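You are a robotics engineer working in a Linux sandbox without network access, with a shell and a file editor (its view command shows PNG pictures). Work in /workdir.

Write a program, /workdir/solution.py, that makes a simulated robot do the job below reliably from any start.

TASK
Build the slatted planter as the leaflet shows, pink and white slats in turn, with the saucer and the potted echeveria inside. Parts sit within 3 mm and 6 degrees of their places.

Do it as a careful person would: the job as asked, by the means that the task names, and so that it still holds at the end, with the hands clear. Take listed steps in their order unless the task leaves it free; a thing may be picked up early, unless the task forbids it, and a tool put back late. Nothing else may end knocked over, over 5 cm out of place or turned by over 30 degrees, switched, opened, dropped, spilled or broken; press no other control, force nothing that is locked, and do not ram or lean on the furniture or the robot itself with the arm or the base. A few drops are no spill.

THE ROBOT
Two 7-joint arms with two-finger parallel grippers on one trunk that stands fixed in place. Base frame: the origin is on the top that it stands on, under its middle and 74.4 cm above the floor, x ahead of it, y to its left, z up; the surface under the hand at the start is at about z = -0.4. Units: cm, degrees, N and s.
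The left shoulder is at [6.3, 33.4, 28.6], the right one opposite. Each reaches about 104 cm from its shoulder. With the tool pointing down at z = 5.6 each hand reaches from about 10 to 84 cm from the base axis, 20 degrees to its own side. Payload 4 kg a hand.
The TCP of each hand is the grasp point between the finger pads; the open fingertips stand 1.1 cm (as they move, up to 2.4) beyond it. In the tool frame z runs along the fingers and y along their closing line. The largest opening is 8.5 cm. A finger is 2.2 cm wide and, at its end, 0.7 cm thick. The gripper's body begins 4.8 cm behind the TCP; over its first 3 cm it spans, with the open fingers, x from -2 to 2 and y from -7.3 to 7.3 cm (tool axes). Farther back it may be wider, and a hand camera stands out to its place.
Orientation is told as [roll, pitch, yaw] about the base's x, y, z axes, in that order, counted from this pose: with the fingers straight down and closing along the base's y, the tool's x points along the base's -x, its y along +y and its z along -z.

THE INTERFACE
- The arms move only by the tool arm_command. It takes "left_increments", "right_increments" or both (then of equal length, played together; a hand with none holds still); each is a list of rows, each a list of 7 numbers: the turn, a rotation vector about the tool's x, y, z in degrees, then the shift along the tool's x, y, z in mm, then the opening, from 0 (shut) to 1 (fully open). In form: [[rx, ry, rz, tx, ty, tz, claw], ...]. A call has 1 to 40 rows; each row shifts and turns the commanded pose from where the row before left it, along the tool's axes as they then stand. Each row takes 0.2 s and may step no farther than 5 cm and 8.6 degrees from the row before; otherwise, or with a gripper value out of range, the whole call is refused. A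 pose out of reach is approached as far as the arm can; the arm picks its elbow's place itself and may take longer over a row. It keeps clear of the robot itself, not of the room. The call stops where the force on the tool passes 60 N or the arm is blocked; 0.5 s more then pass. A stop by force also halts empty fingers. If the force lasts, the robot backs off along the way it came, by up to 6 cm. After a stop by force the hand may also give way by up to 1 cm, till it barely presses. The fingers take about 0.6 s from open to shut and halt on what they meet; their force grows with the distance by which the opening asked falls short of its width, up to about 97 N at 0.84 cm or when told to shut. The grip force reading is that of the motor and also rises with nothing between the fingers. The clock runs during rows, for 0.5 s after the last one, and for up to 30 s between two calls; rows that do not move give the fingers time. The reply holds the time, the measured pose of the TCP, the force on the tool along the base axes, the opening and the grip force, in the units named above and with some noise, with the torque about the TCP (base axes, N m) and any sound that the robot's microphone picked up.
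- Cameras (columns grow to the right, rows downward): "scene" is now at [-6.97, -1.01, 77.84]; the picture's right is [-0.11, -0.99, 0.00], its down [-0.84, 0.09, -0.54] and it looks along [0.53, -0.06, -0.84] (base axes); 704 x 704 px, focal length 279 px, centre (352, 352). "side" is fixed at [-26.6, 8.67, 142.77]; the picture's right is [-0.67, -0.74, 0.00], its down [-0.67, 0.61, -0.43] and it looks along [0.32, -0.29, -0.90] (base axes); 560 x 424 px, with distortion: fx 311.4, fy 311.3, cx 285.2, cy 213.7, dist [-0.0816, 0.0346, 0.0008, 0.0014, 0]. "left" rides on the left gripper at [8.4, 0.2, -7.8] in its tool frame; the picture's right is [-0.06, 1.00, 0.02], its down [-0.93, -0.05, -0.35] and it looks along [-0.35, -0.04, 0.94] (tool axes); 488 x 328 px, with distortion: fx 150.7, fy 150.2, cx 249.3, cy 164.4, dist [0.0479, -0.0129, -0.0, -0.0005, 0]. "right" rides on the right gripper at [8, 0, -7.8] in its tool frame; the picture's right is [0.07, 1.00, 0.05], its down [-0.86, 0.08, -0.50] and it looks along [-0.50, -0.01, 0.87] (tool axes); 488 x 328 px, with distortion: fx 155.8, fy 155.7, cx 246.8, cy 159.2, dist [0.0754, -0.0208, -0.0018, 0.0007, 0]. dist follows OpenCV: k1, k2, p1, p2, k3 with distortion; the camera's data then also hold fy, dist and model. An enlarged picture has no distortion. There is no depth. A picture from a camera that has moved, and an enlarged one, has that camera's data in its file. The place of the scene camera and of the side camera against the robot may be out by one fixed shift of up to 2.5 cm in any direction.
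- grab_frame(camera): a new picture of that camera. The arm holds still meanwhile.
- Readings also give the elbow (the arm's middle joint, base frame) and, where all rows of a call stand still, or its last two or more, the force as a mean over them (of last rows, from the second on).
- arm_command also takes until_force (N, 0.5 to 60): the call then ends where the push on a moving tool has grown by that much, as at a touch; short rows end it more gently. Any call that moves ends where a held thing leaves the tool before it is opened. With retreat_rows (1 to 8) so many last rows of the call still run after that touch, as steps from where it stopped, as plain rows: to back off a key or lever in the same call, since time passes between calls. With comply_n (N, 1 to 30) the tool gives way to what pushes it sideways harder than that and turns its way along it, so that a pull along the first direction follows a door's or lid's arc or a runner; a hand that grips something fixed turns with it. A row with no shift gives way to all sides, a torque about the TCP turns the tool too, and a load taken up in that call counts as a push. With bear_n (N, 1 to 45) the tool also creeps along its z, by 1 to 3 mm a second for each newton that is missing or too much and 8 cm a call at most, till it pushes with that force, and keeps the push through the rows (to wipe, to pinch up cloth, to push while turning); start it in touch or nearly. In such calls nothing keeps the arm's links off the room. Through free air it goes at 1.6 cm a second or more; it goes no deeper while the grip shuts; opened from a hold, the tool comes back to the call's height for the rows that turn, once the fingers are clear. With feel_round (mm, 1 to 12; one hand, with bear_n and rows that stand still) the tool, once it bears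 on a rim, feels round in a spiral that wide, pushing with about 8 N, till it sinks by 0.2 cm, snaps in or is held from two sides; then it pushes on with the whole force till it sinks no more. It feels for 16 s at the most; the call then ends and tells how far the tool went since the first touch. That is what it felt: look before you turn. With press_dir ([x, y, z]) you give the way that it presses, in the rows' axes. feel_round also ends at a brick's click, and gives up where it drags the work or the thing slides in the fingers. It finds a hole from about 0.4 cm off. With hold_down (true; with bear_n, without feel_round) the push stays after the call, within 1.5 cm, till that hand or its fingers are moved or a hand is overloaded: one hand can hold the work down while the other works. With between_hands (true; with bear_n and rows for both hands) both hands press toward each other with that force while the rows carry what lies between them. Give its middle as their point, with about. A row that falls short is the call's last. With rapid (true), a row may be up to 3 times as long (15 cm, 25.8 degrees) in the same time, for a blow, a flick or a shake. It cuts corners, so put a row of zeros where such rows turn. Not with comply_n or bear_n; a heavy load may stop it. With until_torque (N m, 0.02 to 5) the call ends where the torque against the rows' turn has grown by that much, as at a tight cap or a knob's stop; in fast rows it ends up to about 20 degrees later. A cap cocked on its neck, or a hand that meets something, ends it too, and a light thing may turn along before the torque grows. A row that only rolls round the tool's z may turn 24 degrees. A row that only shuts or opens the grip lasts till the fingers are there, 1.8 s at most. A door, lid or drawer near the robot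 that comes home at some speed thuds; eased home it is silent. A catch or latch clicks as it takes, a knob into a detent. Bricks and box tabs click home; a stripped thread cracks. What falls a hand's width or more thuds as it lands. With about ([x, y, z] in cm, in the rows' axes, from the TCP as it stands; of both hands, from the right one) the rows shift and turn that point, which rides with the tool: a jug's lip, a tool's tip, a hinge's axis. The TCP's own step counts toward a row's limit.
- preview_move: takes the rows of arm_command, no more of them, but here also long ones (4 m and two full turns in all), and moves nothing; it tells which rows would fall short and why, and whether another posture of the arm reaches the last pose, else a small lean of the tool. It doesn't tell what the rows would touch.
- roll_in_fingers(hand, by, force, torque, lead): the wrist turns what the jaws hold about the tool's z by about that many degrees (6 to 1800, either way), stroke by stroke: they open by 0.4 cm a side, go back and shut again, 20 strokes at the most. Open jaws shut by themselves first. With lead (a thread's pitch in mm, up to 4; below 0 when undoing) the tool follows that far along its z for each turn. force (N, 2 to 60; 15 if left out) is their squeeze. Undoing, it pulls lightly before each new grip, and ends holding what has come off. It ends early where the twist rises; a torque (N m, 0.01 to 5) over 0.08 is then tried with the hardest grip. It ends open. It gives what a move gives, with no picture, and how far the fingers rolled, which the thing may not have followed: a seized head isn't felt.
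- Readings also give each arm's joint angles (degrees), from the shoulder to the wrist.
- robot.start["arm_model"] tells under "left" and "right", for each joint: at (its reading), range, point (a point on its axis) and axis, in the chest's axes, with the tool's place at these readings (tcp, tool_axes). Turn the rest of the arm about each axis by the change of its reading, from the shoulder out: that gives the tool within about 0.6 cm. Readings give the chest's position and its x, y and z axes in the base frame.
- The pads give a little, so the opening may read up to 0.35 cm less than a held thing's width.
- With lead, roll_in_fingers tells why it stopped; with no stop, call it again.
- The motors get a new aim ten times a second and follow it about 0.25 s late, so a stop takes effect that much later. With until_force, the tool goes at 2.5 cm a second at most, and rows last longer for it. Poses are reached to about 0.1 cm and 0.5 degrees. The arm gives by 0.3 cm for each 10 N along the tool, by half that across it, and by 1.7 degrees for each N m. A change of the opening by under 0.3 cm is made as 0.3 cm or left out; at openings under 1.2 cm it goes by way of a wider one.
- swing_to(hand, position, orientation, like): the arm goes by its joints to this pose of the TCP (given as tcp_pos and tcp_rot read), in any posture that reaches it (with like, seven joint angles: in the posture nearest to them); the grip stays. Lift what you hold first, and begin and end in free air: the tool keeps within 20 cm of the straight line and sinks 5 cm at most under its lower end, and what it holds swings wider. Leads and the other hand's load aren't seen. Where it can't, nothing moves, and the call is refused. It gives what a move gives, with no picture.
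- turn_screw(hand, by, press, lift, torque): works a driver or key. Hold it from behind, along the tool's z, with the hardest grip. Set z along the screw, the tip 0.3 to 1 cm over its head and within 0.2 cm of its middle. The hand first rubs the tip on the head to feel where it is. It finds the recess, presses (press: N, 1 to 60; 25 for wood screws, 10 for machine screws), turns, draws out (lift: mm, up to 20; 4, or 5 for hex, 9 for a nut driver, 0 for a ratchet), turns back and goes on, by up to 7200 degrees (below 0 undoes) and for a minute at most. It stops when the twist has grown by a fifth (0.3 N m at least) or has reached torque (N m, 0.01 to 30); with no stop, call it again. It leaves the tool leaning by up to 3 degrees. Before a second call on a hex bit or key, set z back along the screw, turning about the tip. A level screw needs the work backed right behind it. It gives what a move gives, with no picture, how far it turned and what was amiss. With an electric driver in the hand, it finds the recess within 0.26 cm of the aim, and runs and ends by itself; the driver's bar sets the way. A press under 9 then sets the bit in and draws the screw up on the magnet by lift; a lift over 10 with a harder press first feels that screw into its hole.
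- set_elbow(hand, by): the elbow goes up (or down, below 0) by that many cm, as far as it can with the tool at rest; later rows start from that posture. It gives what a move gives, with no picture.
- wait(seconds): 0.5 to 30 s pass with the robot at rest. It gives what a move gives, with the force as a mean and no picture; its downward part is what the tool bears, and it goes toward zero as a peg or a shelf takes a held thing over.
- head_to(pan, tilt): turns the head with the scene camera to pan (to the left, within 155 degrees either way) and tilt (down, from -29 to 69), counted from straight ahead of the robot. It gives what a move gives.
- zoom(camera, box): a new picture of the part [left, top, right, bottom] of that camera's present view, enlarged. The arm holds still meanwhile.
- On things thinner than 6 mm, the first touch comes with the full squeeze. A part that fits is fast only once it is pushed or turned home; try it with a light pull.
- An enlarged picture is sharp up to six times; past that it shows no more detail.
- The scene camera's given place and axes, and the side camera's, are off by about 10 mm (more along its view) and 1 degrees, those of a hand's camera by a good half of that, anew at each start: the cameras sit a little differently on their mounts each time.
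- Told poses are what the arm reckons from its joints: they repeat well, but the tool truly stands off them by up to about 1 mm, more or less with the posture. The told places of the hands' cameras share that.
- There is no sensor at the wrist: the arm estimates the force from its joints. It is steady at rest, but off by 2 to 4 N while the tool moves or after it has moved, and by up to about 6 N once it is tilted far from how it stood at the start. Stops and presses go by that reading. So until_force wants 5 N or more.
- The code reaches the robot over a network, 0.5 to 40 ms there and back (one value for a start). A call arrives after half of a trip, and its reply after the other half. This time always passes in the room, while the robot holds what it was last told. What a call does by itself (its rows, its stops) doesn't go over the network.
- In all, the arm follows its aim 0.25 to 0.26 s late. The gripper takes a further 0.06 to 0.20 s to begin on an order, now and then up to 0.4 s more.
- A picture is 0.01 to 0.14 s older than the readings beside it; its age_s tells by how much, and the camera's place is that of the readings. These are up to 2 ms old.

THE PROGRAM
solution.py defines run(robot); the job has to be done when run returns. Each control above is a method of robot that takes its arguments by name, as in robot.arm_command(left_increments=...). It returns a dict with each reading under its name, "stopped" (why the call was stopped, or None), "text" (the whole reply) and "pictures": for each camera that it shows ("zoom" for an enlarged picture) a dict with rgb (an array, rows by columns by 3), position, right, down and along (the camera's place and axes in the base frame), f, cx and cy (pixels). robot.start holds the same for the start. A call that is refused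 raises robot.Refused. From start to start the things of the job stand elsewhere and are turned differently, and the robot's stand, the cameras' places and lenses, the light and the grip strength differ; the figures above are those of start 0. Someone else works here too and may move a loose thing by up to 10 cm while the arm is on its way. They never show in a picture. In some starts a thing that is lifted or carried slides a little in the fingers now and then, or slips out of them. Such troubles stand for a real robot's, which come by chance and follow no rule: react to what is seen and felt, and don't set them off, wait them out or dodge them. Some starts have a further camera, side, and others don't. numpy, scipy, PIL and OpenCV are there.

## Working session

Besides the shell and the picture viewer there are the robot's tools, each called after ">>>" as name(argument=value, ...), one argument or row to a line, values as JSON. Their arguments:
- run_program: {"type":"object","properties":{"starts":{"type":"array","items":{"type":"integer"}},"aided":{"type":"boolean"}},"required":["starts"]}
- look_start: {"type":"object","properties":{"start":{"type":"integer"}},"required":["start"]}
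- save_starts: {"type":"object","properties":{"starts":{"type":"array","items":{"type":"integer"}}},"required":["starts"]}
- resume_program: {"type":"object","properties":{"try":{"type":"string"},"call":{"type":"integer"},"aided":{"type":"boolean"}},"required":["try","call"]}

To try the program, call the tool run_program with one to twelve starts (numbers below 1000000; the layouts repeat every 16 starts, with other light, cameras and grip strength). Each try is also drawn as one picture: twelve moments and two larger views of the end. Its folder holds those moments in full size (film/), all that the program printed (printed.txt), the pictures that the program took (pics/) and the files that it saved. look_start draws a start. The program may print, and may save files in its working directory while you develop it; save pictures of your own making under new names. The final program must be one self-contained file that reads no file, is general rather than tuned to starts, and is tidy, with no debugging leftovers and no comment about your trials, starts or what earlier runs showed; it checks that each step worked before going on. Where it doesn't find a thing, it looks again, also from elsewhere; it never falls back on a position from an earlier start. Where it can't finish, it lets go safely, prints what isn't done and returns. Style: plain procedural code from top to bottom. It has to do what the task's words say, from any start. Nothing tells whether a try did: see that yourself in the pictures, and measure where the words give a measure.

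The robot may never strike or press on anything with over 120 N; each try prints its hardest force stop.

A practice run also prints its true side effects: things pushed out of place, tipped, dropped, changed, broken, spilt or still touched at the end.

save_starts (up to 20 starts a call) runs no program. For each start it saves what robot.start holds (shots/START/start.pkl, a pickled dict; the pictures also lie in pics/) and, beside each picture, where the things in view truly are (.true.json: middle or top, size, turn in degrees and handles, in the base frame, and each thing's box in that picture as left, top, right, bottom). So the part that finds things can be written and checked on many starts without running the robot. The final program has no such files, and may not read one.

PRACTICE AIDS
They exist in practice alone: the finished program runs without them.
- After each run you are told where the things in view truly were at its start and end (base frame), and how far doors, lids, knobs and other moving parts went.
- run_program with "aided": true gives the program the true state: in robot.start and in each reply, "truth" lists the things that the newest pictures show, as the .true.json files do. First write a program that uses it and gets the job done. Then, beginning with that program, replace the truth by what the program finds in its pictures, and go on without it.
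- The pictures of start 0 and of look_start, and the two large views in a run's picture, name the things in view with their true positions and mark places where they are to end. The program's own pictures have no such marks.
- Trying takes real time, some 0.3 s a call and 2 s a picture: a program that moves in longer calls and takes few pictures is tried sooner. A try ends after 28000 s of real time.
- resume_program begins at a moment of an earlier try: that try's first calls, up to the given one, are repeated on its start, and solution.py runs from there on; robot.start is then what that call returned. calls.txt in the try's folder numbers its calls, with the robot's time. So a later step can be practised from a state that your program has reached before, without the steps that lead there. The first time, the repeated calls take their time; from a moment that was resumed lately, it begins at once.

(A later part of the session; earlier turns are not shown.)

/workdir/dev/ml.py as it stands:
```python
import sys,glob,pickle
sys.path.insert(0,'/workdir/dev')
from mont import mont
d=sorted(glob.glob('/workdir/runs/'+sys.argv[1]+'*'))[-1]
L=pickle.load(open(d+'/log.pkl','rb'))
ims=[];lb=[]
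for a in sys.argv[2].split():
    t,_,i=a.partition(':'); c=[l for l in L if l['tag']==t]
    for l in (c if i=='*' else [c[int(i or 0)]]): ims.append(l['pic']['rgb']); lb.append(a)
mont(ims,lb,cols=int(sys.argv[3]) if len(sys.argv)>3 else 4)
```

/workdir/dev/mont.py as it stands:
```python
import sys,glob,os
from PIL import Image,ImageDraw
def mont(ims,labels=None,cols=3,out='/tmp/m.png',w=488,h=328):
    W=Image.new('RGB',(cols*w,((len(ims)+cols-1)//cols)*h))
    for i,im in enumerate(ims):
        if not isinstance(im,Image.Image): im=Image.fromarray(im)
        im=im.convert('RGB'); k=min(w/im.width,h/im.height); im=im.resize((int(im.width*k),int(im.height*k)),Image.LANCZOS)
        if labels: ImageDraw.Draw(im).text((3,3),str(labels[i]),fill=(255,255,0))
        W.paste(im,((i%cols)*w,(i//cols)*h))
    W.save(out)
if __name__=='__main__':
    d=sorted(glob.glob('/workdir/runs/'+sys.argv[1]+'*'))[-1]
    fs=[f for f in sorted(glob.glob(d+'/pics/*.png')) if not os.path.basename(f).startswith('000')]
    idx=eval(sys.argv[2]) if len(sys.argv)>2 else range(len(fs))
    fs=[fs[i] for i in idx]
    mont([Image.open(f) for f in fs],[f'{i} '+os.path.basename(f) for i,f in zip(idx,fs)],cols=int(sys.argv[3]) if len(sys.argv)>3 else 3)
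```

```bash
cd /workdir; for d in $(ls -d runs/* | tail -12); do echo $d; grep -E "EVENT|LOST|SHORT|PARK|NOT SEEN|Error" $d/printed.txt | cut -c1-260; done
```

```text
runs/008_start1
EVENT 31.9 [33.92, -5.8, 4.7] 0.0 {'left_mean force': [0.94, 0.28, -0.39], 'right_mean force': [1.14, 0.65, -0.64]} None
EVENT 54.9 [34.12, -5.77, 4.82] 0.0 {'left_mean force': [0.44, 1.38, -0.33], 'right_mean force': [1.9, -0.08, 0.77]} None
EVENT 66.7 [50.18, -13.54, 3.67] 5.79 {'left_mean force': [0.42, 1.37, -0.34], 'right_mean force': [0.56, 1.29, 0.21]} None
EVENT 75.0 [33.83, -5.8, 4.37] 7.2 {'left_mean force': [0.49, 1.41, -0.36], 'right_mean force': [1.8, 0.26, -0.46]} None
EVENT 83.5 [32.91, -24.05, 8.03] 0.6 {'left_mean force': [0.51, 1.53, -0.44], 'right_mean force': [2.52, 0.83, 0.56]} None
EVENT 94.3 [37.82, -4.88, 8.32] 1.47 {'left_mean force': [0.5, 1.52, -0.43], 'right_mean force': [1.08, 1.42, 0.17]} None
EVENT 102.5 [31.98, -20.07, 8.09] 0.6 {'left_mean force': [0.45, 1.58, -0.43], 'right_mean force': [1.54, 1.06, -0.41]} None
EVENT 113.8 [33.02, -1.84, 8.37] 1.47 {'left_mean force': [0.42, 1.5, -0.35], 'right_mean force': [1.45, 0.28, 0.67]} None
EVENT 125.5 [25.2, 10.42, 8.17] 0.6 {'left_mean force': [-0.69, 2.49, 0.21], 'right_mean force': [1.71, 1.02, 0.77]} None
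EVENT 135.5 [29.93, -6.73, 8.47] 1.47 {'left_mean force': [1.48, 0.91, 1.57], 'right_mean force': [1.65, 1.13, 0.75]} None
EVENT 144.6 [23.41, 18.51, 8.18] 0.6 {'left_mean force': [0.75, 1.59, -1.04], 'right_mean force': [1.64, 1.12, 0.74]} None
EVENT 156.4 [34.86, -9.74, 8.47] 1.47 {'left_mean force': [1.08, 1.48, 0.55], 'right_mean force': [1.6, 1.11, 0.75]} None
EVENT 166.1 [24.26, 14.4, 8.08] 0.6 {'left_mean force': [1.45, 1.29, 0.49], 'right_mean force': [1.66, 1.06, 0.67]} None
EVENT 176.8 [36.07, -2.32, 8.39] 1.47 {'left_mean force': [0.79, 0.69, 1.12], 'right_mean force': [1.64, 1.09, 0.65]} None
EVENT 185.4 [26.14, 6.24, 8.14] 0.6 {'left_mean force': [0.57, 1.15, -2.07], 'right_mean force': [1.65, 1.14, 0.6]} None
EVENT 196.7 [30.49, -3.66, 8.45] 1.47 {'left_mean force': [1.72, 1.99, 0.29], 'right_mean force': [1.71, 1.15, 0.57]} None
EVENT 209.2 [33.81, -28.19, 8.13] 0.6 {'left_mean force': [0.66, 1.17, 0.66], 'right_mean force': [0.86, 0.71, -0.33]} None
EVENT 220.8 [31.72, -9.3, 8.4] 1.47 {'left_mean force': [0.73, 1.16, 0.66], 'right_mean force': [1.64, 1.35, 0.34]} None
EVENT 229.8 [34.67, -32.2, 8.04] 0.6 {'left_mean force': [0.74, 1.22, 0.65], 'right_mean force': [0.83, 0.97, -0.14]} None
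EVENT 241.2 [37.3, -7.95, 8.32] 1.47 {'left_mean force': [0.72, 1.16, 0.64], 'right_mean force': [-0.17, 0.66, 0.11]} None
EVENT 256.1 [39.73, 19.53, 3.85] 2.28 {'left_mean force': [0.85, 0.4, 1.85], 'right_mean force': [0.75, 1.08, -0.99]} None
EVENT 268.6 [36.13, -2.32, 9.7] 3.45 {'left_mean force': [-0.12, 1.27, -1.79], 'right_mean force': [0.7, 0.98, -0.98]} None
EVENT 282.5 [53.73, -27.11, 9.66] 5.55 {'left_mean force': [2.33, 0.99, 0.6], 'right_mean force': [1.51, 0.28, 1.29]} None
EVENT 294.1 [33.84, -5.8, 10.74] 8.52 {'left_mean force': [2.35, 0.98, 0.54], 'right_mean force': [0.11, -0.03, -0.88]} None
runs/008_start10
EVENT 23.2 [31.2, 5.69, 4.06] 0.0 {'left_mean force': [0.2, 0.04, 0.16], 'right_mean force': [2.46, -0.2, 1.68]} None
EVENT 46.2 [31.13, 5.54, 3.94] 0.0 {'left_mean force': [-0.55, -0.62, 0.36], 'right_mean force': [1.06, 0.03, 0.96]} None
EVENT 57.4 [46.43, -1.42, 3.07] 5.42 {'left_mean force': [-0.53, -0.67, 0.32], 'right_mean force': [0.84, -1.01, 1.67]} None
EVENT 68.9 [31.15, 5.79, 3.74] 7.24 {'left_mean force': [-0.59, -0.72, 0.29], 'right_mean force': [1.46, -1.19, 2.48]} None
EVENT 80.9 [21.17, -17.11, 7.18] 0.56 {'left_mean force': [-0.56, -0.82, 0.14], 'right_mean force': [0.92, -1.8, 0.13]} None
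EVENT 91.7 [34.87, 4.78, 7.42] 1.47 {'left_mean force': [-0.63, -0.97, 0.33], 'right_mean force': [1.8, -0.4, 2.53]} None
EVENT 101.0 [22.94, -9.54, 7.11] 0.56 {'left_mean force': [-0.78, -0.82, 0.15], 'right_mean force': [0.83, -0.95, 0.83]} None
EVENT 113.9 [32.08, 9.46, 7.41] 1.47 {'left_mean force': [-0.78, -0.82, 0.19], 'right_mean force': [1.59, -1.18, 2.53]} None
EVENT 128.3 [29.46, 19.23, 7.13] 0.56 {'left_mean force': [-0.11, -0.14, -0.43], 'right_mean force': [1.97, 0.17, 0.01]} None
EVENT 138.8 [27.47, 6.54, 7.38] 1.47 {'left_mean force': [-0.35, -1.29, 0.86], 'right_mean force': [2.02, 0.15, -0.01]} None
EVENT 148.1 [30.34, 23.09, 7.12] 0.56 {'left_mean force': [0.75, -1.28, 1.02], 'right_mean force': [1.97, 0.11, 0.04]} None
EVENT 161.1 [30.38, 1.98, 7.35] 1.47 {'left_mean force': [-0.27, -1.36, -0.63], 'right_mean force': [1.97, 0.12, -0.01]} None
EVENT 171.0 [32.08, 30.67, 7.06] 0.56 {'left_mean force': [-0.24, -1.27, 0.19], 'right_mean force': [2.01, 0.07, 0.01]} None
EVENT 183.1 [34.48, 7.79, 7.34] 1.47 {'left_mean force': [-0.39, -0.67, 1.39], 'right_mean force': [2.02, 0.06, 0.05]} None
EVENT 189.7 [31.28, 26.91, 7.02] 0.56 {'left_mean force': [-1.56, -1.08, 0.44], 'right_mean force': [2.03, 0.05, 0.08]} None
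EVENT 200.8 [29.22, 8.98, 7.3] 1.47 {'left_mean force': [-0.29, 0.31, 1.08], 'right_mean force': [2.14, 0.02, 0.06]} None
EVENT 215.2 [23.83, -5.77, 7.12] 0.56 {'left_mean force': [-0.43, -0.24, -0.42], 'right_mean force': [1.27, -0.28, 1.33]} None
EVENT 227.1 [27.93, 3.62, 7.37] 1.47 {'left_mean force': [-0.32, -0.24, -0.46], 'right_mean force': [2.39, -0.32, 1.55]} None
EVENT 235.7 [22.12, -13.38, 7.1] 0.56 {'left_mean force': [-0.32, -0.21, -0.46], 'right_mean force': [1.08, 0.22, 1.43]} None
EVENT 247.3 [33.21, 2.39, 7.38] 1.47 {'left_mean force': [-0.23, -0.31, -0.57], 'right_mean force': [1.16, -0.26, 2.12]} None
EVENT 260.9 [47.32, 24.96, 3.18] 2.2 {'left_mean force': [0.03, -1.27, 1.37], 'right_mean force': [0.76, -0.74, -0.09]} None
EVENT 270.8 [34.52, 7.78, 8.68] 3.36 {'left_mean force': [0.86, -1.09, 1.51], 'right_mean force': [0.77, -0.7, -0.13]} None
EVENT 286.6 [32.02, -25.09, 8.75] 5.32 {'left_mean force': [-0.09, -1.49, 0.71], 'right_mean force': [1.18, -1.12, 1.08]} None
EVENT 299.1 [31.18, 5.79, 9.79] 8.5 {'left_mean force': [-0.14, -1.49, 0.66], 'right_mean force': [0.82, -0.27, 0.89]} None
runs/008_start11
EVENT 22.9 [28.4, 2.12, 4.72] 0.0 {'left_mean force': [-0.48, -2.86, -1.71], 'right_mean force': [0.61, -0.5, 0.26]} None
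EVENT 45.6 [28.34, 2.14, 4.76] 0.0 {'left_mean force': [0.34, -2.03, 1.11], 'right_mean force': [-0.18, 0.54, 1.01]} None
EVENT 57.0 [37.96, 0.22, 3.69] 5.52 {'left_mean force': [0.39, -2.05, 1.07], 'right_mean force': [1.3, -1.46, 1.27]} None
EVENT 67.1 [28.42, 2.12, 4.34] 7.2 {'left_mean force': [0.44, -1.99, 1.05], 'right_mean force': [-0.01, -1.21, 2.05]} None
EVENT 73.9 [21.2, -21.91, 11.75] 2.6 {'right hand out of reach, approached as far as the arm can': 'row 1 (row 1: joint 4 at its end (1 is at the shoulder); short by 1.9 cm and 0.0 degrees)'} None
SHORT [ 21.2 -21.9   7.8] [-22.8, 17.0, -69.4, 145.0, 30.8, 32.7, 11.6]
EVENT 75.2 [21.25, -21.93, 11.75] 0.0 {'left_mean force': [0.42, -1.92, 1.06], 'right_mean force': [-0.5, 0.79, 0.61]} None
LOST
EVENT 89.8 [21.66, -17.97, 7.82] 0.56 {'left_mean force': [0.3, -1.88, 1.01], 'right_mean force': [1.14, -0.07, 1.41]} None
EVENT 102.3 [28.85, 5.98, 8.09] 1.48 {'left_mean force': [0.25, -2.05, 0.93], 'right_mean force': [-0.75, -0.03, 1.73]} None
EVENT 117.1 [25.13, 15.38, 7.76] 0.56 {'left_mean force': [1.18, -0.97, 0.89], 'right_mean force': [-0.26, -1.4, 0.64]} None
EVENT 127.2 [24.57, 2.49, 8.05] 1.48 {'left_mean force': [1.96, -1.43, 0.82], 'right_mean force': [-0.27, -1.47, 0.64]} None
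EVENT 135.8 [25.56, 19.3, 7.74] 0.56 {'left_mean force': [-0.03, -0.25, -0.28], 'right_mean force': [-0.24, -1.45, 0.69]} None
EVENT 146.1 [27.98, -1.73, 8.0] 1.48 {'left_mean force': [0.63, -0.64, -0.06], 'right_mean force': [-0.3, -1.42, 0.65]} None
EVENT 158.6 [26.27, 27.21, 7.79] 0.56 {'left_mean force': [0.68, -0.87, 0.64], 'right_mean force': [-0.25, -1.38, 0.63]} None
EVENT 172.1 [31.33, 4.55, 8.05] 1.48 {'left_mean force': [-1.29, -2.47, 2.04], 'right_mean force': [-0.2, -1.4, 0.66]} None
EVENT 181.7 [25.91, 23.33, 7.79] 0.56 {'left_mean force': [0.85, -1.15, -0.23], 'right_mean force': [-0.23, -1.5, 0.66]} None
EVENT 192.8 [25.99, 5.1, 8.05] 1.48 {'left_mean force': [0.25, -1.38, 1.05], 'right_mean force': [-0.26, -1.53, 0.64]} None
EVENT 207.3 [22.38, -10.03, 7.77] 0.56 {'left_mean force': [0.79, -1.12, 0.62], 'right_mean force': [0.61, -1.95, 1.62]} None
EVENT 218.0 [25.42, -0.29, 8.06] 1.48 {'left_mean force': [0.79, -1.11, 0.7], 'right_mean force': [0.53, -0.83, 1.14]} None
EVENT 225.1 [22.08, -14.11, 7.8] 0.56 {'left_mean force': [0.84, -1.1, 0.63], 'right_mean force': [-0.12, -0.71, 1.14]} None
EVENT 236.9 [30.88, -0.92, 8.06] 1.48 {'left_mean force': [0.78, -1.08, 0.56], 'right_mean force': [-1.21, 0.82, 2.9]} None
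EVENT 251.8 [39.15, 24.05, 3.79] 2.2 {'left_mean force': [-2.36, -1.47, 1.79], 'right_mean force': [-0.7, -0.09, -0.54]} None
EVENT 262.1 [31.46, 4.54, 9.33] 3.36 {'left_mean force': [1.98, -1.23, -0.6], 'right_mean force': [-0.69, -0.1, -0.57]} None
EVENT 278.2 [37.16, -24.62, 9.41] 5.32 {'left_mean force': [-1.35, -1.22, -0.47], 'right_mean force': [0.57, -1.72, 1.71]} None
EVENT 292.1 [28.33, 2.14, 10.4] 8.52 {'left_mean force': [-1.43, -1.22, -0.49], 'right_mean force': [-0.16, -1.1, 1.06]} None
runs/008_start14
EVENT 24.3 [33.72, 1.63, 4.93] 0.0 {'left_mean force': [0.59, -1.11, -1.38], 'right_mean force': [0.72, 0.08, -0.75]} None
EVENT 47.0 [33.61, 1.67, 4.93] 0.0 {'left_mean force': [0.39, -0.8, -1.15], 'right_mean force': [0.43, -0.29, -0.39]} None
EVENT 58.2 [45.79, 2.74, 3.81] 5.71 {'left_mean force': [0.44, -0.78, -1.17], 'right_mean force': [-0.13, -0.43, 0.05]} None
EVENT 68.3 [33.73, 1.73, 4.5] 7.31 {'left_mean force': [0.45, -0.78, -1.09], 'right_mean force': [-0.09, 0.01, 0.21]} None
EVENT 77.5 [25.76, -23.6, 8.25] 0.59 {'left_mean force': [0.49, -0.75, -1.03], 'right_mean force': [-0.09, -0.57, 0.15]} None
EVENT 87.9 [37.74, 1.17, 8.5] 1.48 {'left_mean force': [0.46, -0.77, -1.02], 'right_mean force': [-0.46, 0.15, 1.51]} None
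EVENT 96.9 [26.19, -19.45, 8.32] 0.59 {'left_mean force': [0.49, -0.74, -1.04], 'right_mean force': [0.03, 0.56, 0.04]} None
EVENT 108.3 [34.18, 5.61, 8.63] 1.48 {'left_mean force': [0.5, -0.81, -1.08], 'right_mean force': [-0.14, 0.09, 0.25]} None
EVENT 116.2 [26.69, -15.3, 8.28] 0.59 {'left_mean force': [0.47, -0.74, -1.03], 'right_mean force': [-1.31, -1.19, -0.88]} None
EVENT 126.1 [29.66, 2.1, 8.58] 1.48 {'left_mean force': [0.52, -0.71, -1.1], 'right_mean force': [-0.11, -0.66, 1.89]} None
EVENT 139.1 [31.48, 23.84, 8.27] 0.59 {'left_mean force': [1.2, -0.55, -0.62], 'right_mean force': [-0.24, -0.21, -0.89]} None
EVENT 153.1 [33.16, -2.49, 8.56] 1.48 {'left_mean force': [-0.53, -0.18, -1.15], 'right_mean force': [-0.27, -0.22, -0.84]} None
EVENT 162.9 [31.99, 27.85, 8.36] 0.59 {'left_mean force': [0.26, -0.34, -2.52], 'right_mean force': [-0.27, -0.25, -0.84]} None
EVENT 174.4 [36.91, 4.01, 8.63] 1.48 {'left_mean force': [0.05, 0.92, -0.97], 'right_mean force': [-0.17, -0.28, -0.85]} None
EVENT 183.0 [30.99, 19.69, 8.25] 0.59 {'left_mean force': [-0.02, -0.37, -0.1], 'right_mean force': [-0.19, -0.28, -0.8]} None
EVENT 194.0 [31.21, 4.82, 8.52] 1.48 {'left_mean force': [-0.07, -0.97, 0.64], 'right_mean force': [-0.15, -0.3, -0.81]} None
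EVENT 202.4 [30.5, 15.61, 8.4] 0.59 {'left_mean force': [0.06, -1.86, -0.84], 'right_mean force': [-0.16, -0.33, -0.77]} None
EVENT 213.0 [30.5, -0.84, 8.67] 1.48 {'left_mean force': [1.07, 0.54, -1.37], 'right_mean force': [-0.13, -0.39, -0.78]} None
EVENT 226.3 [27.24, -11.15, 8.34] 0.59 {'left_mean force': [1.08, -0.59, -0.39], 'right_mean force': [-0.41, -1.32, -0.13]} None
EVENT 237.6 [36.21, -1.6, 8.63] 1.48 {'left_mean force': [1.08, -0.56, -0.31], 'right_mean force': [0.47, -0.57, 0.82]} None
EVENT 251.6 [46.65, 23.58, 4.04] 2.27 {'left_mean force': [0.6, -0.58, 0.02], 'right_mean force': [0.53, -0.07, 0.9]} None
EVENT 263.2 [36.97, 4.15, 9.84] 3.44 {'left_mean force': [0.78, -0.73, -0.62], 'right_mean force': [0.48, 0.03, 0.91]} None
EVENT 277.8 [43.38, -28.28, 9.82] 5.6 {'left_mean force': [0.46, -0.5, -1.1], 'right_mean force': [0.15, -0.53, 0.22]} None
EVENT 290.1 [33.85, 1.57, 10.89] 8.51 {'left_mean force': [0.41, -0.52, -1.04], 'right_mean force': [-0.02, 0.37, -0.54]} None
runs/008_start2
EVENT 30.7 [29.41, 8.43, 4.76] 0.0 {'left_mean force': [-1.13, 1.47, 0.85], 'right_mean force': [1.08, 1.28, -0.63]} None
EVENT 53.9 [29.24, 8.48, 4.99] 0.0 {'left_mean force': [0.97, 0.68, -0.56], 'right_mean force': [0.51, 1.0, -0.55]} None
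EVENT 65.6 [44.23, 12.01, 3.77] 5.47 {'left_mean force': [0.94, 0.72, -0.66], 'right_mean force': [0.99, 0.7, 1.7]} None
EVENT 73.8 [29.34, 8.42, 4.33] 7.24 {'left_mean force': [0.89, 0.66, -0.67], 'right_mean force': [0.37, 1.17, 1.06]} None
EVENT 81.2 [25.7, -4.79, 7.71] 0.55 {'left_mean force': [0.94, 0.64, -0.73], 'right_mean force': [-0.04, 1.19, 0.88]} None
EVENT 91.6 [33.23, 8.68, 8.68] 1.48 {'left_mean force': [0.92, 0.65, -0.81], 'right_mean force': [0.28, 0.25, 0.59]} None
EVENT 107.6 [23.79, 20.74, 7.71] 0.55 {'left_mean force': [0.97, 0.16, 0.0], 'right_mean force': [-0.46, 0.68, -1.3]} None
EVENT 119.6 [29.22, 12.19, 7.98] 1.48 {'left_mean force': [-0.35, 0.82, 0.19], 'right_mean force': [-0.43, 0.58, -1.29]} None
EVENT 126.7 [23.57, 24.58, 11.07] 2.6 {'left hand out of reach, approached as far as the arm can': 'row 1 (row 1: joint 4 at its end (1 is at the shoulder); short by 3.4 cm and 0.0 degrees)'} None
SHORT [23.5 24.6  7.7] [-22.5, 15.3, -56.2, 144.8, 26.7, 29.4, 29.4]
EVENT 127.6 [23.54, 24.53, 10.92] 2.6 {'left hand out of reach, approached as far as the arm can': 'row 1 (row 1: joint 4 at its end (1 is at the shoulder); short by 3.2 cm and 0.0 degrees)'} None
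SHORT [23.5 24.6  7.7] [-25.7, 17.7, -61.3, 144.9, 31.9, 30.4, 23.0]
EVENT 128.5 [23.61, 24.55, 10.84] 2.6 {'left hand out of reach, approached as far as the arm can': 'row 1 (row 1: joint 4 at its end (1 is at the shoulder); short by 3.1 cm and 0.0 degrees)'} None
SHORT [23.5 24.6  7.7] [-28.9, 20.8, -67.0, 144.8, 37.6, 32.5, 16.0]
EVENT 129.8 [23.6, 24.55, 10.83] 0.0 {'left_mean force': [-0.18, 1.91, 0.34], 'right_mean force': [-0.45, 0.59, -1.3]} None
LOST
EVENT 142.9 [24.04, 29.07, 12.04] 2.6 {'left hand out of reach, approached as far as the arm can': 'row 3 (row 3: joint 4 at its end (1 is at the shoulder); short by 1.1 cm and 0.0 degrees)'} None
SHORT [23.2 28.5 11.7] [-53.3, 29.6, -87.1, 144.8, 45.3, 43.5, 16.6]
EVENT 143.7 [24.07, 29.0, 11.87] 2.6 {'left hand out of reach, approached as far as the arm can': 'row 1 (row 1: joint 4 at its end (1 is at the shoulder); short by 2.0 cm and 0.0 degrees)'} None
SHORT [23.2 28.5  7.7] [-52.4, 30.5, -87.0, 145.0, 46.6, 43.9, 14.7]
EVENT 144.4 [24.18, 28.96, 11.65] 2.6 {'left hand out of reach, approached as far as the arm can': 'row 1 (row 1: joint 4 at its end (1 is at the shoulder); short by 2.0 cm and 0.0 degrees)'} None
SHORT [23.2 28.5  7.7] [-51.3, 32.1, -87.2, 145.1, 48.4, 44.9, 12.1]
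EVENT 145.1 [24.14, 28.89, 11.51] 2.6 {'left hand out of reach, approached as far as the arm can': 'row 1 (row 1: joint 4 at its end (1 is at the shoulder); short by 1.9 cm and 0.0 degrees)'} None
< truncated lines 128-366 >
...o far': '1, the hardest at 73 N'} None
EVENT 148.9 [29.25, -4.8, 10.46] 0.0 {'stops so far': '1, the hardest at 73 N'} None
EVENT 149.9 [29.13, -4.78, 10.31] 0.0 {'stops so far': '1, the hardest at 73 N'} None
LOST
EVENT 151.0 [29.2, -4.74, 16.27] 0.0 {'stops so far': '1, the hardest at 73 N'} None
EVENT 154.3 [31.48, 27.22, 15.5] 2.6 {'stops so far': '1, the hardest at 73 N'} None
EVENT 155.7 [23.61, 21.15, 12.03] 2.6 {'stops so far': '1, the hardest at 73 N'} None
EVENT 157.4 [23.65, 21.07, 8.03] 2.6 {'stops so far': '1, the hardest at 73 N'} None
EVENT 158.4 [23.68, 21.06, 8.16] 2.6 {'stops so far': '1, the hardest at 73 N'} None
EVENT 159.3 [23.54, 21.11, 8.06] 2.6 {'stops so far': '1, the hardest at 73 N'} None
EVENT 160.5 [23.54, 21.11, 8.06] 0.61 {'left_mean force': [-0.55, 0.38, -0.01], 'right_mean force': [0.32, 0.69, -1.97], 'stops so far': '1, the hardest at 73 N'} None
EVENT 161.7 [23.57, 21.14, 15.59] 0.61 {'stops so far': '1, the hardest at 73 N'} None
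EVENT 163.6 [20.02, -0.88, 15.66] 0.61 {'stops so far': '1, the hardest at 73 N'} None
EVENT 165.4 [31.9, 2.26, 15.7] 0.61 {'stops so far': '1, the hardest at 73 N'} None
EVENT 166.6 [31.87, 2.26, 10.39] 0.61 {'stops so far': '1, the hardest at 73 N'} None
EVENT 167.5 [31.97, 2.26, 10.37] 0.61 {'stops so far': '1, the hardest at 73 N'} None
EVENT 168.4 [31.97, 2.26, 10.37] 0.61 {'stops so far': '1, the hardest at 73 N'} None
EVENT 171.0 [31.97, 2.21, 8.34] 0.61 {'stops so far': '1, the hardest at 73 N'} stopped in row 9 (left hand): the force on the tool changed by as much as was asked; the commanded pose now lies on the row's line, as far along as the tool got
EVENT 172.0 [31.98, 2.2, 8.33] 1.47 {'left_mean force': [0.64, 0.12, 0.47], 'right_mean force': [0.19, 0.7, -1.82], 'stops so far': '1, the hardest at 73 N'} None
EVENT 173.1 [31.9, 2.23, 16.3] 1.47 {'stops so far': '1, the hardest at 73 N'} None
EVENT 176.6 [35.96, 43.93, 26.95] 1.47 {'stops so far': '1, the hardest at 73 N'} None
EVENT 180.4 [32.5, -24.53, 15.49] 2.6 {'stops so far': '1, the hardest at 73 N'} None
EVENT 181.7 [24.42, -18.74, 12.0] 2.6 {'stops so far': '1, the hardest at 73 N'} None
EVENT 182.7 [24.47, -18.71, 8.05] 2.6 {'stops so far': '1, the hardest at 73 N'} None
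EVENT 183.7 [24.46, -18.57, 8.05] 2.6 {'stops so far': '1, the hardest at 73 N'} None
EVENT 184.6 [24.52, -18.59, 8.1] 2.6 {'stops so far': '1, the hardest at 73 N'} None
EVENT 185.9 [24.53, -18.6, 8.09] 0.61 {'left_mean force': [1.44, -0.03, 0.62], 'right_mean force': [0.43, 1.64, 3.14], 'stops so far': '1, the hardest at 73 N'} None
EVENT 187.2 [24.48, -18.7, 15.57] 0.61 {'stops so far': '1, the hardest at 73 N'} None
EVENT 189.0 [20.01, -0.94, 15.63] 0.61 {'stops so far': '1, the hardest at 73 N'} None
EVENT 190.9 [26.13, 2.01, 15.59] 0.61 {'stops so far': '1, the hardest at 73 N'} None
EVENT 192.1 [26.08, 1.96, 10.25] 0.61 {'stops so far': '1, the hardest at 73 N'} None
EVENT 193.0 [26.19, 2.24, 10.39] 0.61 {'stops so far': '1, the hardest at 73 N'} None
EVENT 193.9 [26.18, 2.11, 10.5] 0.61 {'stops so far': '1, the hardest at 73 N'} None
EVENT 196.4 [26.09, 2.14, 8.39] 0.61 {'stops so far': '1, the hardest at 73 N'} stopped in row 9 (right hand): the force on the tool changed by as much as was asked; the commanded pose now lies on the row's line, as far along as the tool got
EVENT 197.3 [26.19, 2.16, 8.38] 1.47 {'left_mean force': [1.39, 0.02, 0.6], 'right_mean force': [0.36, 0.24, 1.24], 'stops so far': '1, the hardest at 73 N'} None
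EVENT 199.2 [26.23, 2.13, 16.18] 1.47 {'stops so far': '1, the hardest at 73 N'} None
EVENT 201.9 [32.71, -28.73, 15.42] 2.6 {'stops so far': '1, the hardest at 73 N'} None
EVENT 203.3 [24.54, -22.78, 11.95] 2.6 {'stops so far': '1, the hardest at 73 N'} None
EVENT 205.7 [24.62, -22.75, 7.93] 2.6 {'stops so far': '1, the hardest at 73 N'} None
EVENT 206.6 [24.61, -22.88, 8.1] 2.6 {'stops so far': '1, the hardest at 73 N'} None
EVENT 207.6 [24.61, -22.78, 8.1] 2.6 {'stops so far': '1, the hardest at 73 N'} None
EVENT 208.9 [24.61, -22.78, 8.09] 0.61 {'left_mean force': [1.37, -0.07, 0.63], 'right_mean force': [0.81, -0.68, 0.5], 'stops so far': '1, the hardest at 73 N'} None
EVENT 210.1 [24.61, -22.84, 15.42] 0.61 {'stops so far': '1, the hardest at 73 N'} None
EVENT 212.9 [20.17, -0.87, 15.72] 0.61 {'stops so far': '1, the hardest at 73 N'} None
EVENT 214.7 [26.33, -3.66, 15.7] 0.61 {'stops so far': '1, the hardest at 73 N'} None
EVENT 215.8 [26.34, -3.68, 10.4] 0.61 {'stops so far': '1, the hardest at 73 N'} None
EVENT 216.7 [26.23, -3.66, 10.4] 0.61 {'stops so far': '1, the hardest at 73 N'} None
EVENT 217.7 [26.23, -3.66, 10.39] 0.61 {'stops so far': '1, the hardest at 73 N'} None
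EVENT 220.2 [26.27, -3.65, 8.37] 0.61 {'stops so far': '1, the hardest at 73 N'} stopped in row 9 (right hand): the force on the tool changed by as much as was asked; the commanded pose now lies on the row's line, as far along as the tool got
EVENT 221.1 [26.27, -3.65, 8.36] 1.47 {'left_mean force': [1.38, 0.04, 0.71], 'right_mean force': [1.36, 0.68, 0.65], 'stops so far': '1, the hardest at 73 N'} None
EVENT 222.4 [26.27, -3.58, 16.25] 1.47 {'stops so far': '1, the hardest at 73 N'} None
EVENT 224.9 [32.89, -32.76, 15.56] 2.6 {'stops so far': '1, the hardest at 73 N'} None
EVENT 226.3 [24.69, -26.98, 12.11] 2.6 {'stops so far': '1, the hardest at 73 N'} None
EVENT 229.0 [24.84, -26.85, 9.89] 2.6 {'right hand out of reach, approached as far as the arm can': 'row 1 (row 1: joint 4 at its end (1 is at the shoulder); short by 1.8 cm and 0.0 degrees)', 'stops so far': '1, the hardest at 73 N'} None
SHORT [ 24.7 -26.9   8.1] [-39.6, 41.8, -86.6, 145.0, 59.0, 50.7, -1.0]
EVENT 229.9 [24.95, -26.85, 9.56] 2.6 {'right hand out of reach, approached as far as the arm can': 'row 1 (row 1: joint 4 at its end (1 is at the shoulder); short by 1.4 cm and 0.0 degrees)', 'stops so far': '1, the hardest at 73 N'} None
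SHORT [ 24.7 -26.9   8.1] [-38.6, 43.7, -86.5, 144.9, 60.2, 52.1, -3.0]
EVENT 230.6 [24.97, -26.76, 9.27] 2.6 {'right hand out of reach, approached as far as the arm can': 'row 1 (row 1: joint 4 at its end (1 is at the shoulder); short by 1.2 cm and 0.0 degrees)', 'stops so far': '1, the hardest at 73 N'} None
SHORT [ 24.7 -26.9   8.1] [-37.9, 45.1, -86.4, 145.1, 61.6, 52.8, -4.7]
EVENT 231.9 [24.99, -26.76, 9.26] 0.61 {'left_mean force': [1.32, 0.02, 0.72], 'right_mean force': [-0.05, 0.98, 1.56], 'stops so far': '1, the hardest at 73 N'} None
EVENT 233.1 [24.73, -26.87, 15.64] 0.61 {'stops so far': '1, the hardest at 73 N'} None
EVENT 235.3 [20.07, -0.82, 15.63] 0.61 {'stops so far': '1, the hardest at 73 N'} None
EVENT 237.8 [31.94, -3.56, 15.55] 0.63 {'stops so far': '1, the hardest at 73 N'} None
EVENT 239.0 [31.9, -3.56, 10.56] 0.63 {'stops so far': '1, the hardest at 73 N'} None
EVENT 239.9 [31.98, -3.51, 10.6] 0.63 {'stops so far': '1, the hardest at 73 N'} None
EVENT 240.8 [32.02, -3.5, 10.59] 0.63 {'stops so far': '1, the hardest at 73 N'} None
EVENT 242.0 [32.07, -3.53, 10.59] 0.63 {'stops so far': '1, the hardest at 73 N'} stopped in row 3 (right hand): the force on the tool changed by as much as was asked; the commanded pose now lies on the row's line, as far along as the tool got
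EVENT 243.1 [32.18, -3.56, 10.58] 1.47 {'left_mean force': [1.41, 0.08, 0.8], 'right_mean force': [0.27, 1.61, 0.59], 'stops so far': '1, the hardest at 73 N'} None
EVENT 244.2 [32.1, -3.57, 16.14] 1.47 {'stops so far': '1, the hardest at 73 N'} None
EVENT 247.1 [35.84, -44.07, 26.97] 1.47 {'stops so far': '1, the hardest at 73 N'} None
EVENT 252.3 [38.13, 19.31, 14.96] 3.8 {'stops so far': '1, the hardest at 73 N'} None
EVENT 254.1 [39.95, 23.07, 13.72] 3.8 {'stops so far': '1, the hardest at 73 N'} None
EVENT 255.5 [39.84, 23.09, 3.74] 3.8 {'stops so far': '1, the hardest at 73 N'} None
EVENT 256.4 [39.94, 22.95, 3.7] 3.8 {'stops so far': '1, the hardest at 73 N'} None
EVENT 257.4 [40.01, 23.02, 3.64] 3.8 {'stops so far': '1, the hardest at 73 N'} None
EVENT 258.7 [40.01, 22.96, 3.74] 2.31 {'left_mean force': [-1.12, -0.07, 1.78], 'right_mean force': [0.83, 1.15, 0.45], 'stops so far': '1, the hardest at 73 N'} None
EVENT 260.4 [39.95, 23.03, 13.73] 2.31 {'stops so far': '1, the hardest at 73 N'} None
EVENT 262.2 [32.05, 2.26, 13.6] 2.31 {'stops so far': '1, the hardest at 73 N'} None
EVENT 263.9 [32.05, 2.29, 11.63] 2.31 {'stops so far': '1, the hardest at 73 N'} None
EVENT 265.0 [32.03, 2.3, 11.54] 2.31 {'stops so far': '1, the hardest at 73 N'} None
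EVENT 267.9 [32.03, 2.12, 9.99] 2.31 {'stops so far': '1, the hardest at 73 N'} stopped in row 11 (left hand): the force on the tool changed by as much as was asked; the commanded pose now lies on the row's line, as far along as the tool got
EVENT 268.9 [32.01, 2.33, 9.97] 3.4 {'left_mean force': [-0.21, -0.11, 0.41], 'right_mean force': [0.84, 1.06, 0.43], 'stops so far': '1, the hardest at 73 N'} None
EVENT 270.2 [31.87, 2.36, 18.5] 3.4 {'stops so far': '1, the hardest at 73 N'} None
EVENT 271.3 [26.85, 1.46, 17.11] 3.4 {'stops so far': '1, the hardest at 73 N'} None
EVENT 275.1 [36.03, 43.79, 27.68] 3.4 {'stops so far': '1, the hardest at 73 N'} None
EVENT 278.4 [30.94, -33.79, 18.01] 8.53 {'stops so far': '1, the hardest at 73 N'} None
EVENT 280.4 [23.1, -33.97, 17.94] 8.53 {'stops so far': '1, the hardest at 73 N'} None
EVENT 281.8 [31.1, -33.82, 15.98] 8.53 {'stops so far': '1, the hardest at 73 N'} None
EVENT 282.9 [31.12, -33.87, 9.61] 8.53 {'stops so far': '1, the hardest at 73 N'} None
EVENT 283.8 [31.02, -33.79, 9.6] 8.53 {'stops so far': '1, the hardest at 73 N'} None
EVENT 285.4 [31.02, -33.78, 9.6] 5.31 {'left_mean force': [0.25, -0.09, -0.11], 'right_mean force': [-0.34, -0.11, -0.25], 'stops so far': '1, the hardest at 73 N'} None
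EVENT 286.7 [31.1, -33.85, 18.72] 5.31 {'stops so far': '1, the hardest at 73 N'} None
EVENT 289.3 [29.38, -0.68, 18.56] 5.31 {'stops so far': '1, the hardest at 73 N'} None
EVENT 290.5 [29.39, -0.71, 18.56] 8.53 {'left_mean force': [0.22, -0.15, -0.1], 'right_mean force': [1.06, -0.9, -0.5], 'stops so far': '1, the hardest at 73 N'} None
EVENT 291.3 [29.37, -0.72, 20.98] 8.53 {'stops so far': '1, the hardest at 73 N'} None
EVENT 294.4 [35.86, -44.19, 27.07] 8.53 {'stops so far': '1, the hardest at 73 N'} None
runs/008_start9
EVENT 23.3 [30.07, 0.68, 4.67] 0.0 {'left_mean force': [-0.14, 0.53, -0.07], 'right_mean force': [1.41, 0.98, 0.58]} None
EVENT 46.3 [29.95, 0.62, 4.57] 0.0 {'left_mean force': [-0.13, 1.33, -0.76], 'right_mean force': [-0.45, -0.72, 2.24]} None
EVENT 57.8 [42.36, -0.8, 3.66] 5.47 {'left_mean force': [-0.3, 1.32, -0.78], 'right_mean force': [-0.32, -0.56, 1.81]} None
EVENT 67.0 [29.91, 0.66, 4.31] 7.29 {'left_mean force': [-0.25, 1.27, -0.76], 'right_mean force': [0.43, -0.22, 2.95]} None
EVENT 75.8 [29.24, -20.55, 7.87] 0.55 {'left_mean force': [-0.18, 1.37, -0.64], 'right_mean force': [-1.06, 0.54, 1.31]} None
EVENT 86.5 [33.81, 1.43, 8.86] 1.47 {'left_mean force': [-0.19, 1.33, -0.62], 'right_mean force': [-0.24, -0.11, 2.52]} None
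EVENT 95.1 [27.79, -12.81, 7.77] 0.55 {'left_mean force': [-0.24, 1.25, -0.5], 'right_mean force': [-0.9, 0.33, 2.01]} None
EVENT 107.6 [29.33, 4.47, 8.05] 1.47 {'left_mean force': [-0.2, 1.13, -0.54], 'right_mean force': [-0.47, 0.36, 3.31]} None
EVENT 121.9 [21.93, 20.14, 8.68] 2.53 {'left hand out of reach, approached as far as the arm can': 'row 2 (row 2: joint 4 at its end (1 is at the shoulder); short by 1.1 cm and 0.0 degrees)'} None
EVENT 122.6 [21.93, 20.05, 8.51] 2.53 {'left hand out of reach, approached as far as the arm can': 'row 1 (row 1: joint 4 at its end (1 is at the shoulder); short by 0.7 cm and 0.0 degrees)'} None
SHORT [21.27 20.06  6.92] [-15.4, 48.5, -86.3, 145.2, 65.3, 54.9, -41.4]
EVENT 123.3 [21.92, 19.95, 8.29] 2.53 {'left hand out of reach, approached as far as the arm can': 'row 1 (row 1: joint 4 at its end (1 is at the shoulder); short by 0.6 cm and 0.0 degrees)'} None
EVENT 124.6 [21.89, 19.95, 8.3] 0.55 {'left_mean force': [0.93, -0.66, -0.04], 'right_mean force': [0.09, 0.54, 2.08]} None
EVENT 134.7 [26.21, -0.04, 8.58] 1.47 {'left_mean force': [-1.31, -0.23, 0.13], 'right_mean force': [0.0, 0.6, 1.88]} None
EVENT 140.0 [22.36, 25.58, 12.63] 2.6 {'left hand out of reach, approached as far as the arm can': 'row 3 (row 3: joint 4 at its end (1 is at the shoulder); short by 2.2 cm and 0.0 degrees)'} None
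SHORT [20.9 24.  11.8] [-43.2, 31.9, -92.3, 144.8, 45.7, 47.4, -5.4]
EVENT 140.8 [22.38, 25.4, 12.4] 2.6 {'left hand out of reach, approached as far as the arm can': 'row 1 (row 1: joint 4 at its end (1 is at the shoulder); short by 2.4 cm and 0.0 degrees)'} None
SHORT [20.9 24.   7.8] [-42.4, 27.8, -88.0, 144.9, 42.7, 43.2, -0.4]
EVENT 141.5 [22.36, 25.31, 12.19] 2.6 {'left hand out of reach, approached as far as the arm can': 'row 1 (row 1: joint 4 at its end (1 is at the shoulder); short by 2.3 cm and 0.0 degrees)'} None
SHORT [20.9 24.   7.8] [-41.1, 28.9, -87.7, 145.0, 44.1, 43.6, -2.5]
EVENT 142.2 [22.36, 25.21, 11.98] 2.6 {'left hand out of reach, approached as far as the arm can': 'row 1 (row 1: joint 4 at its end (1 is at the shoulder); short by 2.2 cm and 0.0 degrees)'} None
SHORT [20.9 24.   7.8] [-39.8, 30.3, -87.9, 145.2, 45.9, 44.3, -5.3]
EVENT 143.5 [22.37, 25.21, 11.98] 0.0 {'left_mean force': [0.34, 0.11, -0.5], 'right_mean force': [0.12, 0.49, 1.72]} None
LOST
EVENT 162.1 [22.29, 16.3, 7.77] 0.55 {'left_mean force': [0.27, 0.2, 0.27], 'right_mean force': [-0.07, 0.61, 1.65]} None
EVENT 171.9 [32.12, 3.85, 8.06] 1.47 {'left_mean force': [-0.31, 0.56, 1.35], 'right_mean force': [-0.11, 0.54, 1.78]} None
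EVENT 180.6 [23.1, 12.42, 7.79] 0.55 {'left_mean force': [-0.69, -0.42, 0.25], 'right_mean force': [-0.08, 0.54, 1.85]} None
EVENT 191.9 [26.81, 2.86, 8.09] 1.47 {'left_mean force': [-0.94, 0.66, -0.45], 'right_mean force': [-0.2, 0.59, 1.87]} None
EVENT 206.1 [28.48, -16.59, 7.83] 0.55 {'left_mean force': [0.13, -0.82, 0.32], 'right_mean force': [0.44, 0.45, 2.41]} None
EVENT 216.3 [27.83, -2.44, 8.85] 1.47 {'left_mean force': [0.24, -0.88, 0.28], 'right_mean force': [-0.26, 0.51, 2.44]} None
EVENT 225.5 [29.9, -24.32, 7.83] 0.55 {'left_mean force': [0.38, -0.86, 0.26], 'right_mean force': [-0.3, -0.48, 2.68]} None
EVENT 236.4 [33.17, -1.46, 8.07] 1.47 {'left_mean force': [0.47, -0.77, 0.33], 'right_mean force': [-0.58, -0.36, 3.46]} None
EVENT 251.3 [36.1, 23.73, 3.91] 2.21 {'left_mean force': [0.28, -0.72, 2.31], 'right_mean force': [-0.45, -0.24, 2.86]} None
EVENT 261.9 [32.26, 3.9, 9.43] 3.45 {'left_mean force': [1.21, -0.9, 1.71], 'right_mean force': [-0.42, -0.24, 2.85]} None
EVENT 279.2 [48.34, -22.94, 9.29] 5.31 {'left_mean force': [0.02, -0.39, 0.07], 'right_mean force': [-0.34, 0.23, 2.34]} None
EVENT 291.5 [30.1, 0.8, 10.29] 8.51 {'left_mean force': [0.05, -0.46, 0.05], 'right_mean force': [0.19, 1.1, 2.05]} None
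```

```bash
cd /workdir; python3 - <<'E'
import glob,re
for d in sorted(glob.glob('runs/008*')):
    print(d); prev=None; n=0
    for l in open(d+'/printed.txt'):
        m=re.match(r'\s+(\w+) ([\d.]+) \[(.*)\] tilt (\S+) w (\S+)',l)
        if m:
            v=[float(x) for x in m[3].split()]
            if prev and not m[1].endswith(('grip','pre')) and prev[2]>.3 and (max(abs(a-b) for a,b in zip(v,prev[0]))>.25 or abs(float(m[4])-prev[1])>1): print('   ',prev[3],prev[0],'->',l.strip())
            prev=(v,float(m[4]),float(m[5]),m[1])
        elif l.startswith('EVENT'):
            x=re.sub(r"'\w+_mean force': \[.*?\],? ?|'stops so far': '.*?'|'\w+ hand out of reach.*?\)'",'',l)
            if not re.search(r'\{[, ]*\} (None|.*as much as)',x): print('   ',x.strip()[:230])
        elif 'PARK' in l: print(l.strip())
E
```

```text
runs/008_start1
runs/008_start10
runs/008_start11
runs/008_start14
runs/008_start2
    ring_pre [0.0, 4.0, 1.85] -> ring_held 256.7 [-0.05  3.78  2.65] tilt 8 w 2.24
    ring_held [-0.05, 3.78, 2.65] -> ring_hover 262.8 [-0.08  3.8   2.42] tilt 4 w 2.2
    ring_hover [-0.08, 3.8, 2.42] -> ring_down 265.7 [0.01 3.86 2.23] tilt 0 w 2.17
runs/008_start3
    slat_lift [-0.04, -0.05, 3.46] -> slat_hover 171.0 [-0.02 -0.04  4.06] tilt 0 w 0.56
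runs/008_start4
    EVENT 80.6 [28.5, -17.69, 15.25] 0.0 {'stopped in row 4 (right hand)': 'the held thing left the tool; the commanded pose is now the measured one'} stopped in row 4 (right hand): the held thing left the tool; the commanded pose is 
    slat_grip [0.03, -0.03, 3.47] -> slat_lift 80.6 [-0.82  1.49 10.65] tilt 29 w 0.0
runs/008_start5
runs/008_start6
    EVENT 77.2 [24.0, -13.17, 14.72] 0.0 {'stopped in row 3 (right hand)': 'the held thing left the tool; the commanded pose is now the measured one'} stopped in row 3 (right hand): the held thing left the tool; the commanded pose is 
    slat_grip [-0.09, 0.01, 3.34] -> slat_lift 77.2 [ 3.85 -0.11 10.92] tilt 0 w 0.0
    slat_lift [0.0, 0.0, 3.5] -> slat_hover 121.1 [-0.05  0.04  3.8 ] tilt 0 w 0.57
    EVENT 246.1 [47.68, 29.18, 13.28] 1.28 {'stopped in row 5 (left hand)': 'the held thing left the tool; the commanded pose is now the measured one'} stopped in row 5 (left hand): the held thing left the tool; the commanded pose is 
    ring_pre [0.04, 3.96, 1.93] -> ring_held 246.1 [ 0.02  3.95 11.97] tilt 0 w 1.28
    ring_held [0.02, 3.95, 11.97] -> ring_hover 250.6 [ -6.67 -14.94   9.44] tilt 0 w 1.28
runs/008_start7
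runs/008_start8
    EVENT 60.0 [32.94, -13.46, 4.92] 8.23 {, 'stopped in row 2 (right hand)': 'the force on the tool passed its limit at 73 N (the readings are from after the stop); the commanded pose is now the measured one'} stopped in row 2 (right
    saucer_pre [0.12, 1.31, 2.4] -> saucer_held 63.5 [-0.33 -0.37 11.71] tilt 0 w 5.4
    saucer_held [-0.33, -0.37, 11.71] -> saucer_hover 65.8 [ 2.9  11.81  5.93] tilt 0 w 5.4
    pot_pre [-0.07, -0.01, 6.5] -> pot_held 286.7 [-0.24 -0.11 15.62] tilt 83 w 5.31
    pot_held [-0.24, -0.11, 15.62] -> pot_hover 289.3 [ 1.08 33.09 15.58] tilt 83 w 5.31
runs/008_start9
```

```bash
cd /workdir
python3 - <<'E'
import glob,pickle,sys,numpy as np
sys.path.insert(0,'dev')
from mont import mont
ims=[];lb=[]
for d in sorted(glob.glob('runs/00[478]*')):
    L=pickle.load(open(d+'/log.pkl','rb')); last={}
    for l in L:
        for x in l.get('truth',l['r'].get('truth',[])):
            n=x['name']
            if n in('drip saucer','potted echeveria','top ring'):
                c=np.array(x['centre'])
                if n in last and last[n] is not None and np.linalg.norm(c-last[n])>.3:
                    if 'held' not in l['tag']: print(d,n,last[n],c,l['tag'],l['r']['t'],l['r']['right_tcp_pos'])
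                    last[n]=None
                elif n not in last: last[n]=c
        if l['tag']=='leaflet': ims.append(l['pic']['rgb'][110:600]); lb.append(d[5:])
    if d[-2:] in('t4','t6'):
        lost=[l for l in L if l['tag']=='lost'][0]; globals().setdefault('X',[]).append(lost['pic']['rgb'][300:500,380:680])
mont(ims+X,lb+['lost4','lost6'],cols=5,w=330,h=230)
E
```

```text
runs/004_start0 drip saucer [ 34.9 -14.4   1.6] [ 31.7 -17.    1.6]  14.2 [30.04, -10.24, 4.92]
runs/008_start7 potted echeveria [ 41.9 -28.8   5.8] [ 45.2 -34.8   5.8] slat_side 73.6 [39.03, -33.05, 15.38]
runs/008_start8 drip saucer [ 31.5 -12.4   1.6] [ 31.8 -13.9   1.6] saucer_pre 61.0 [31.65, -12.38, 3.87]
runs/008_start8 potted echeveria [ 33.4 -21.4   5.8] [ 31.6 -33.1   3.1] saucer_pre 61.0 [31.65, -12.38, 3.87]
```

View /tmp/m.png

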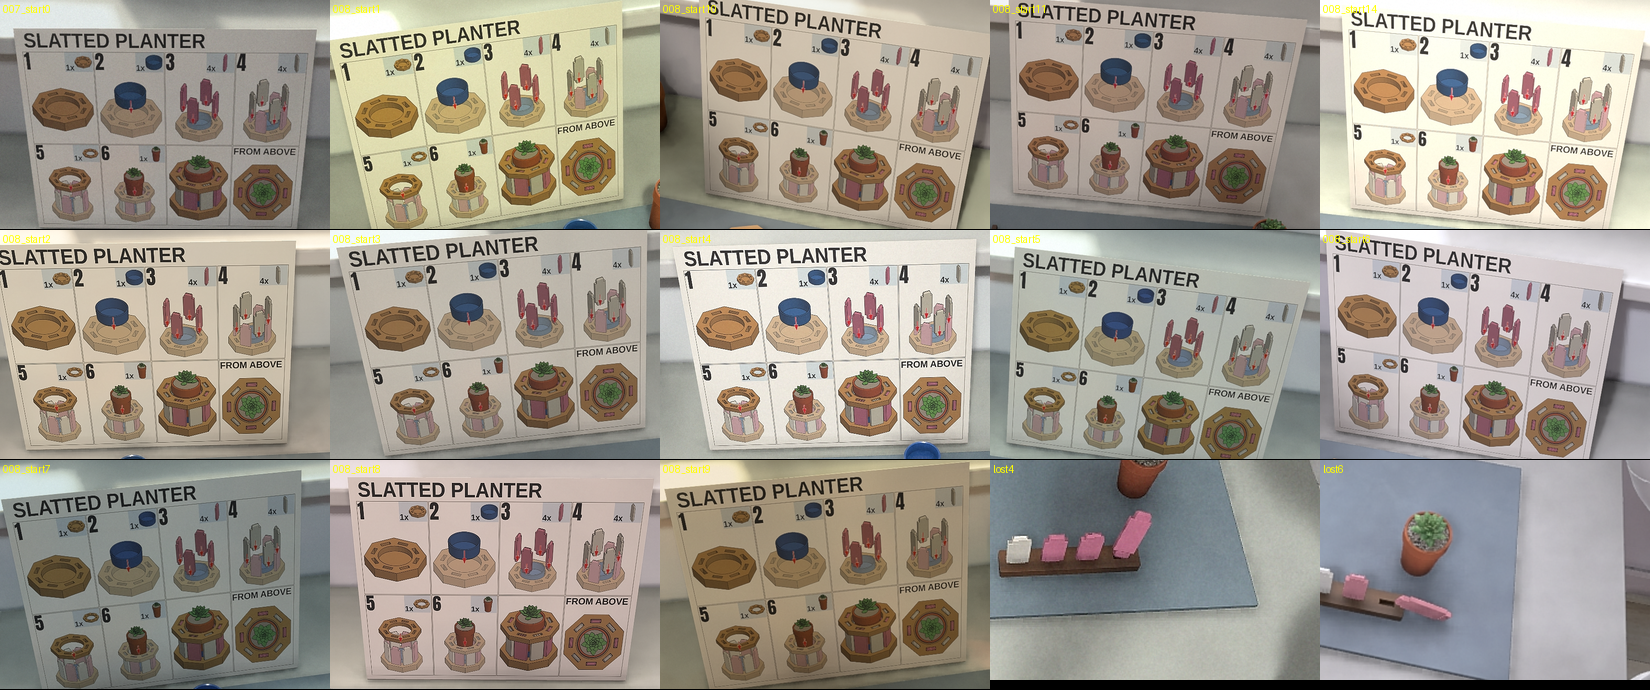

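>>> save_starts(
  starts=[16,18,20,36,23,24,25,41],
)

```text
shots/16: start.pkl, pics/000_scene.true.json, pics/000_right.true.json, pics/000_left.true.json, pics/000_side.true.json
shots/18: start.pkl, pics/000_scene.true.json, pics/000_right.true.json, pics/000_left.true.json, pics/000_side.true.json
shots/20: start.pkl, pics/000_scene.true.json, pics/000_right.true.json, pics/000_left.true.json, pics/000_side.true.json
shots/36: start.pkl, pics/000_scene.true.json, pics/000_right.true.json, pics/000_left.true.json, pics/000_side.true.json
shots/23: start.pkl, pics/000_scene.true.json, pics/000_right.true.json, pics/000_left.true.json, pics/000_side.true.json
shots/24: start.pkl, pics/000_scene.true.json, pics/000_right.true.json, pics/000_left.true.json, pics/000_side.true.json
shots/25: start.pkl, pics/000_scene.true.json, pics/000_right.true.json, pics/000_left.true.json, pics/000_side.true.json
shots/41: start.pkl, pics/000_scene.true.json, pics/000_right.true.json, pics/000_left.true.json, pics/000_side.true.json
```

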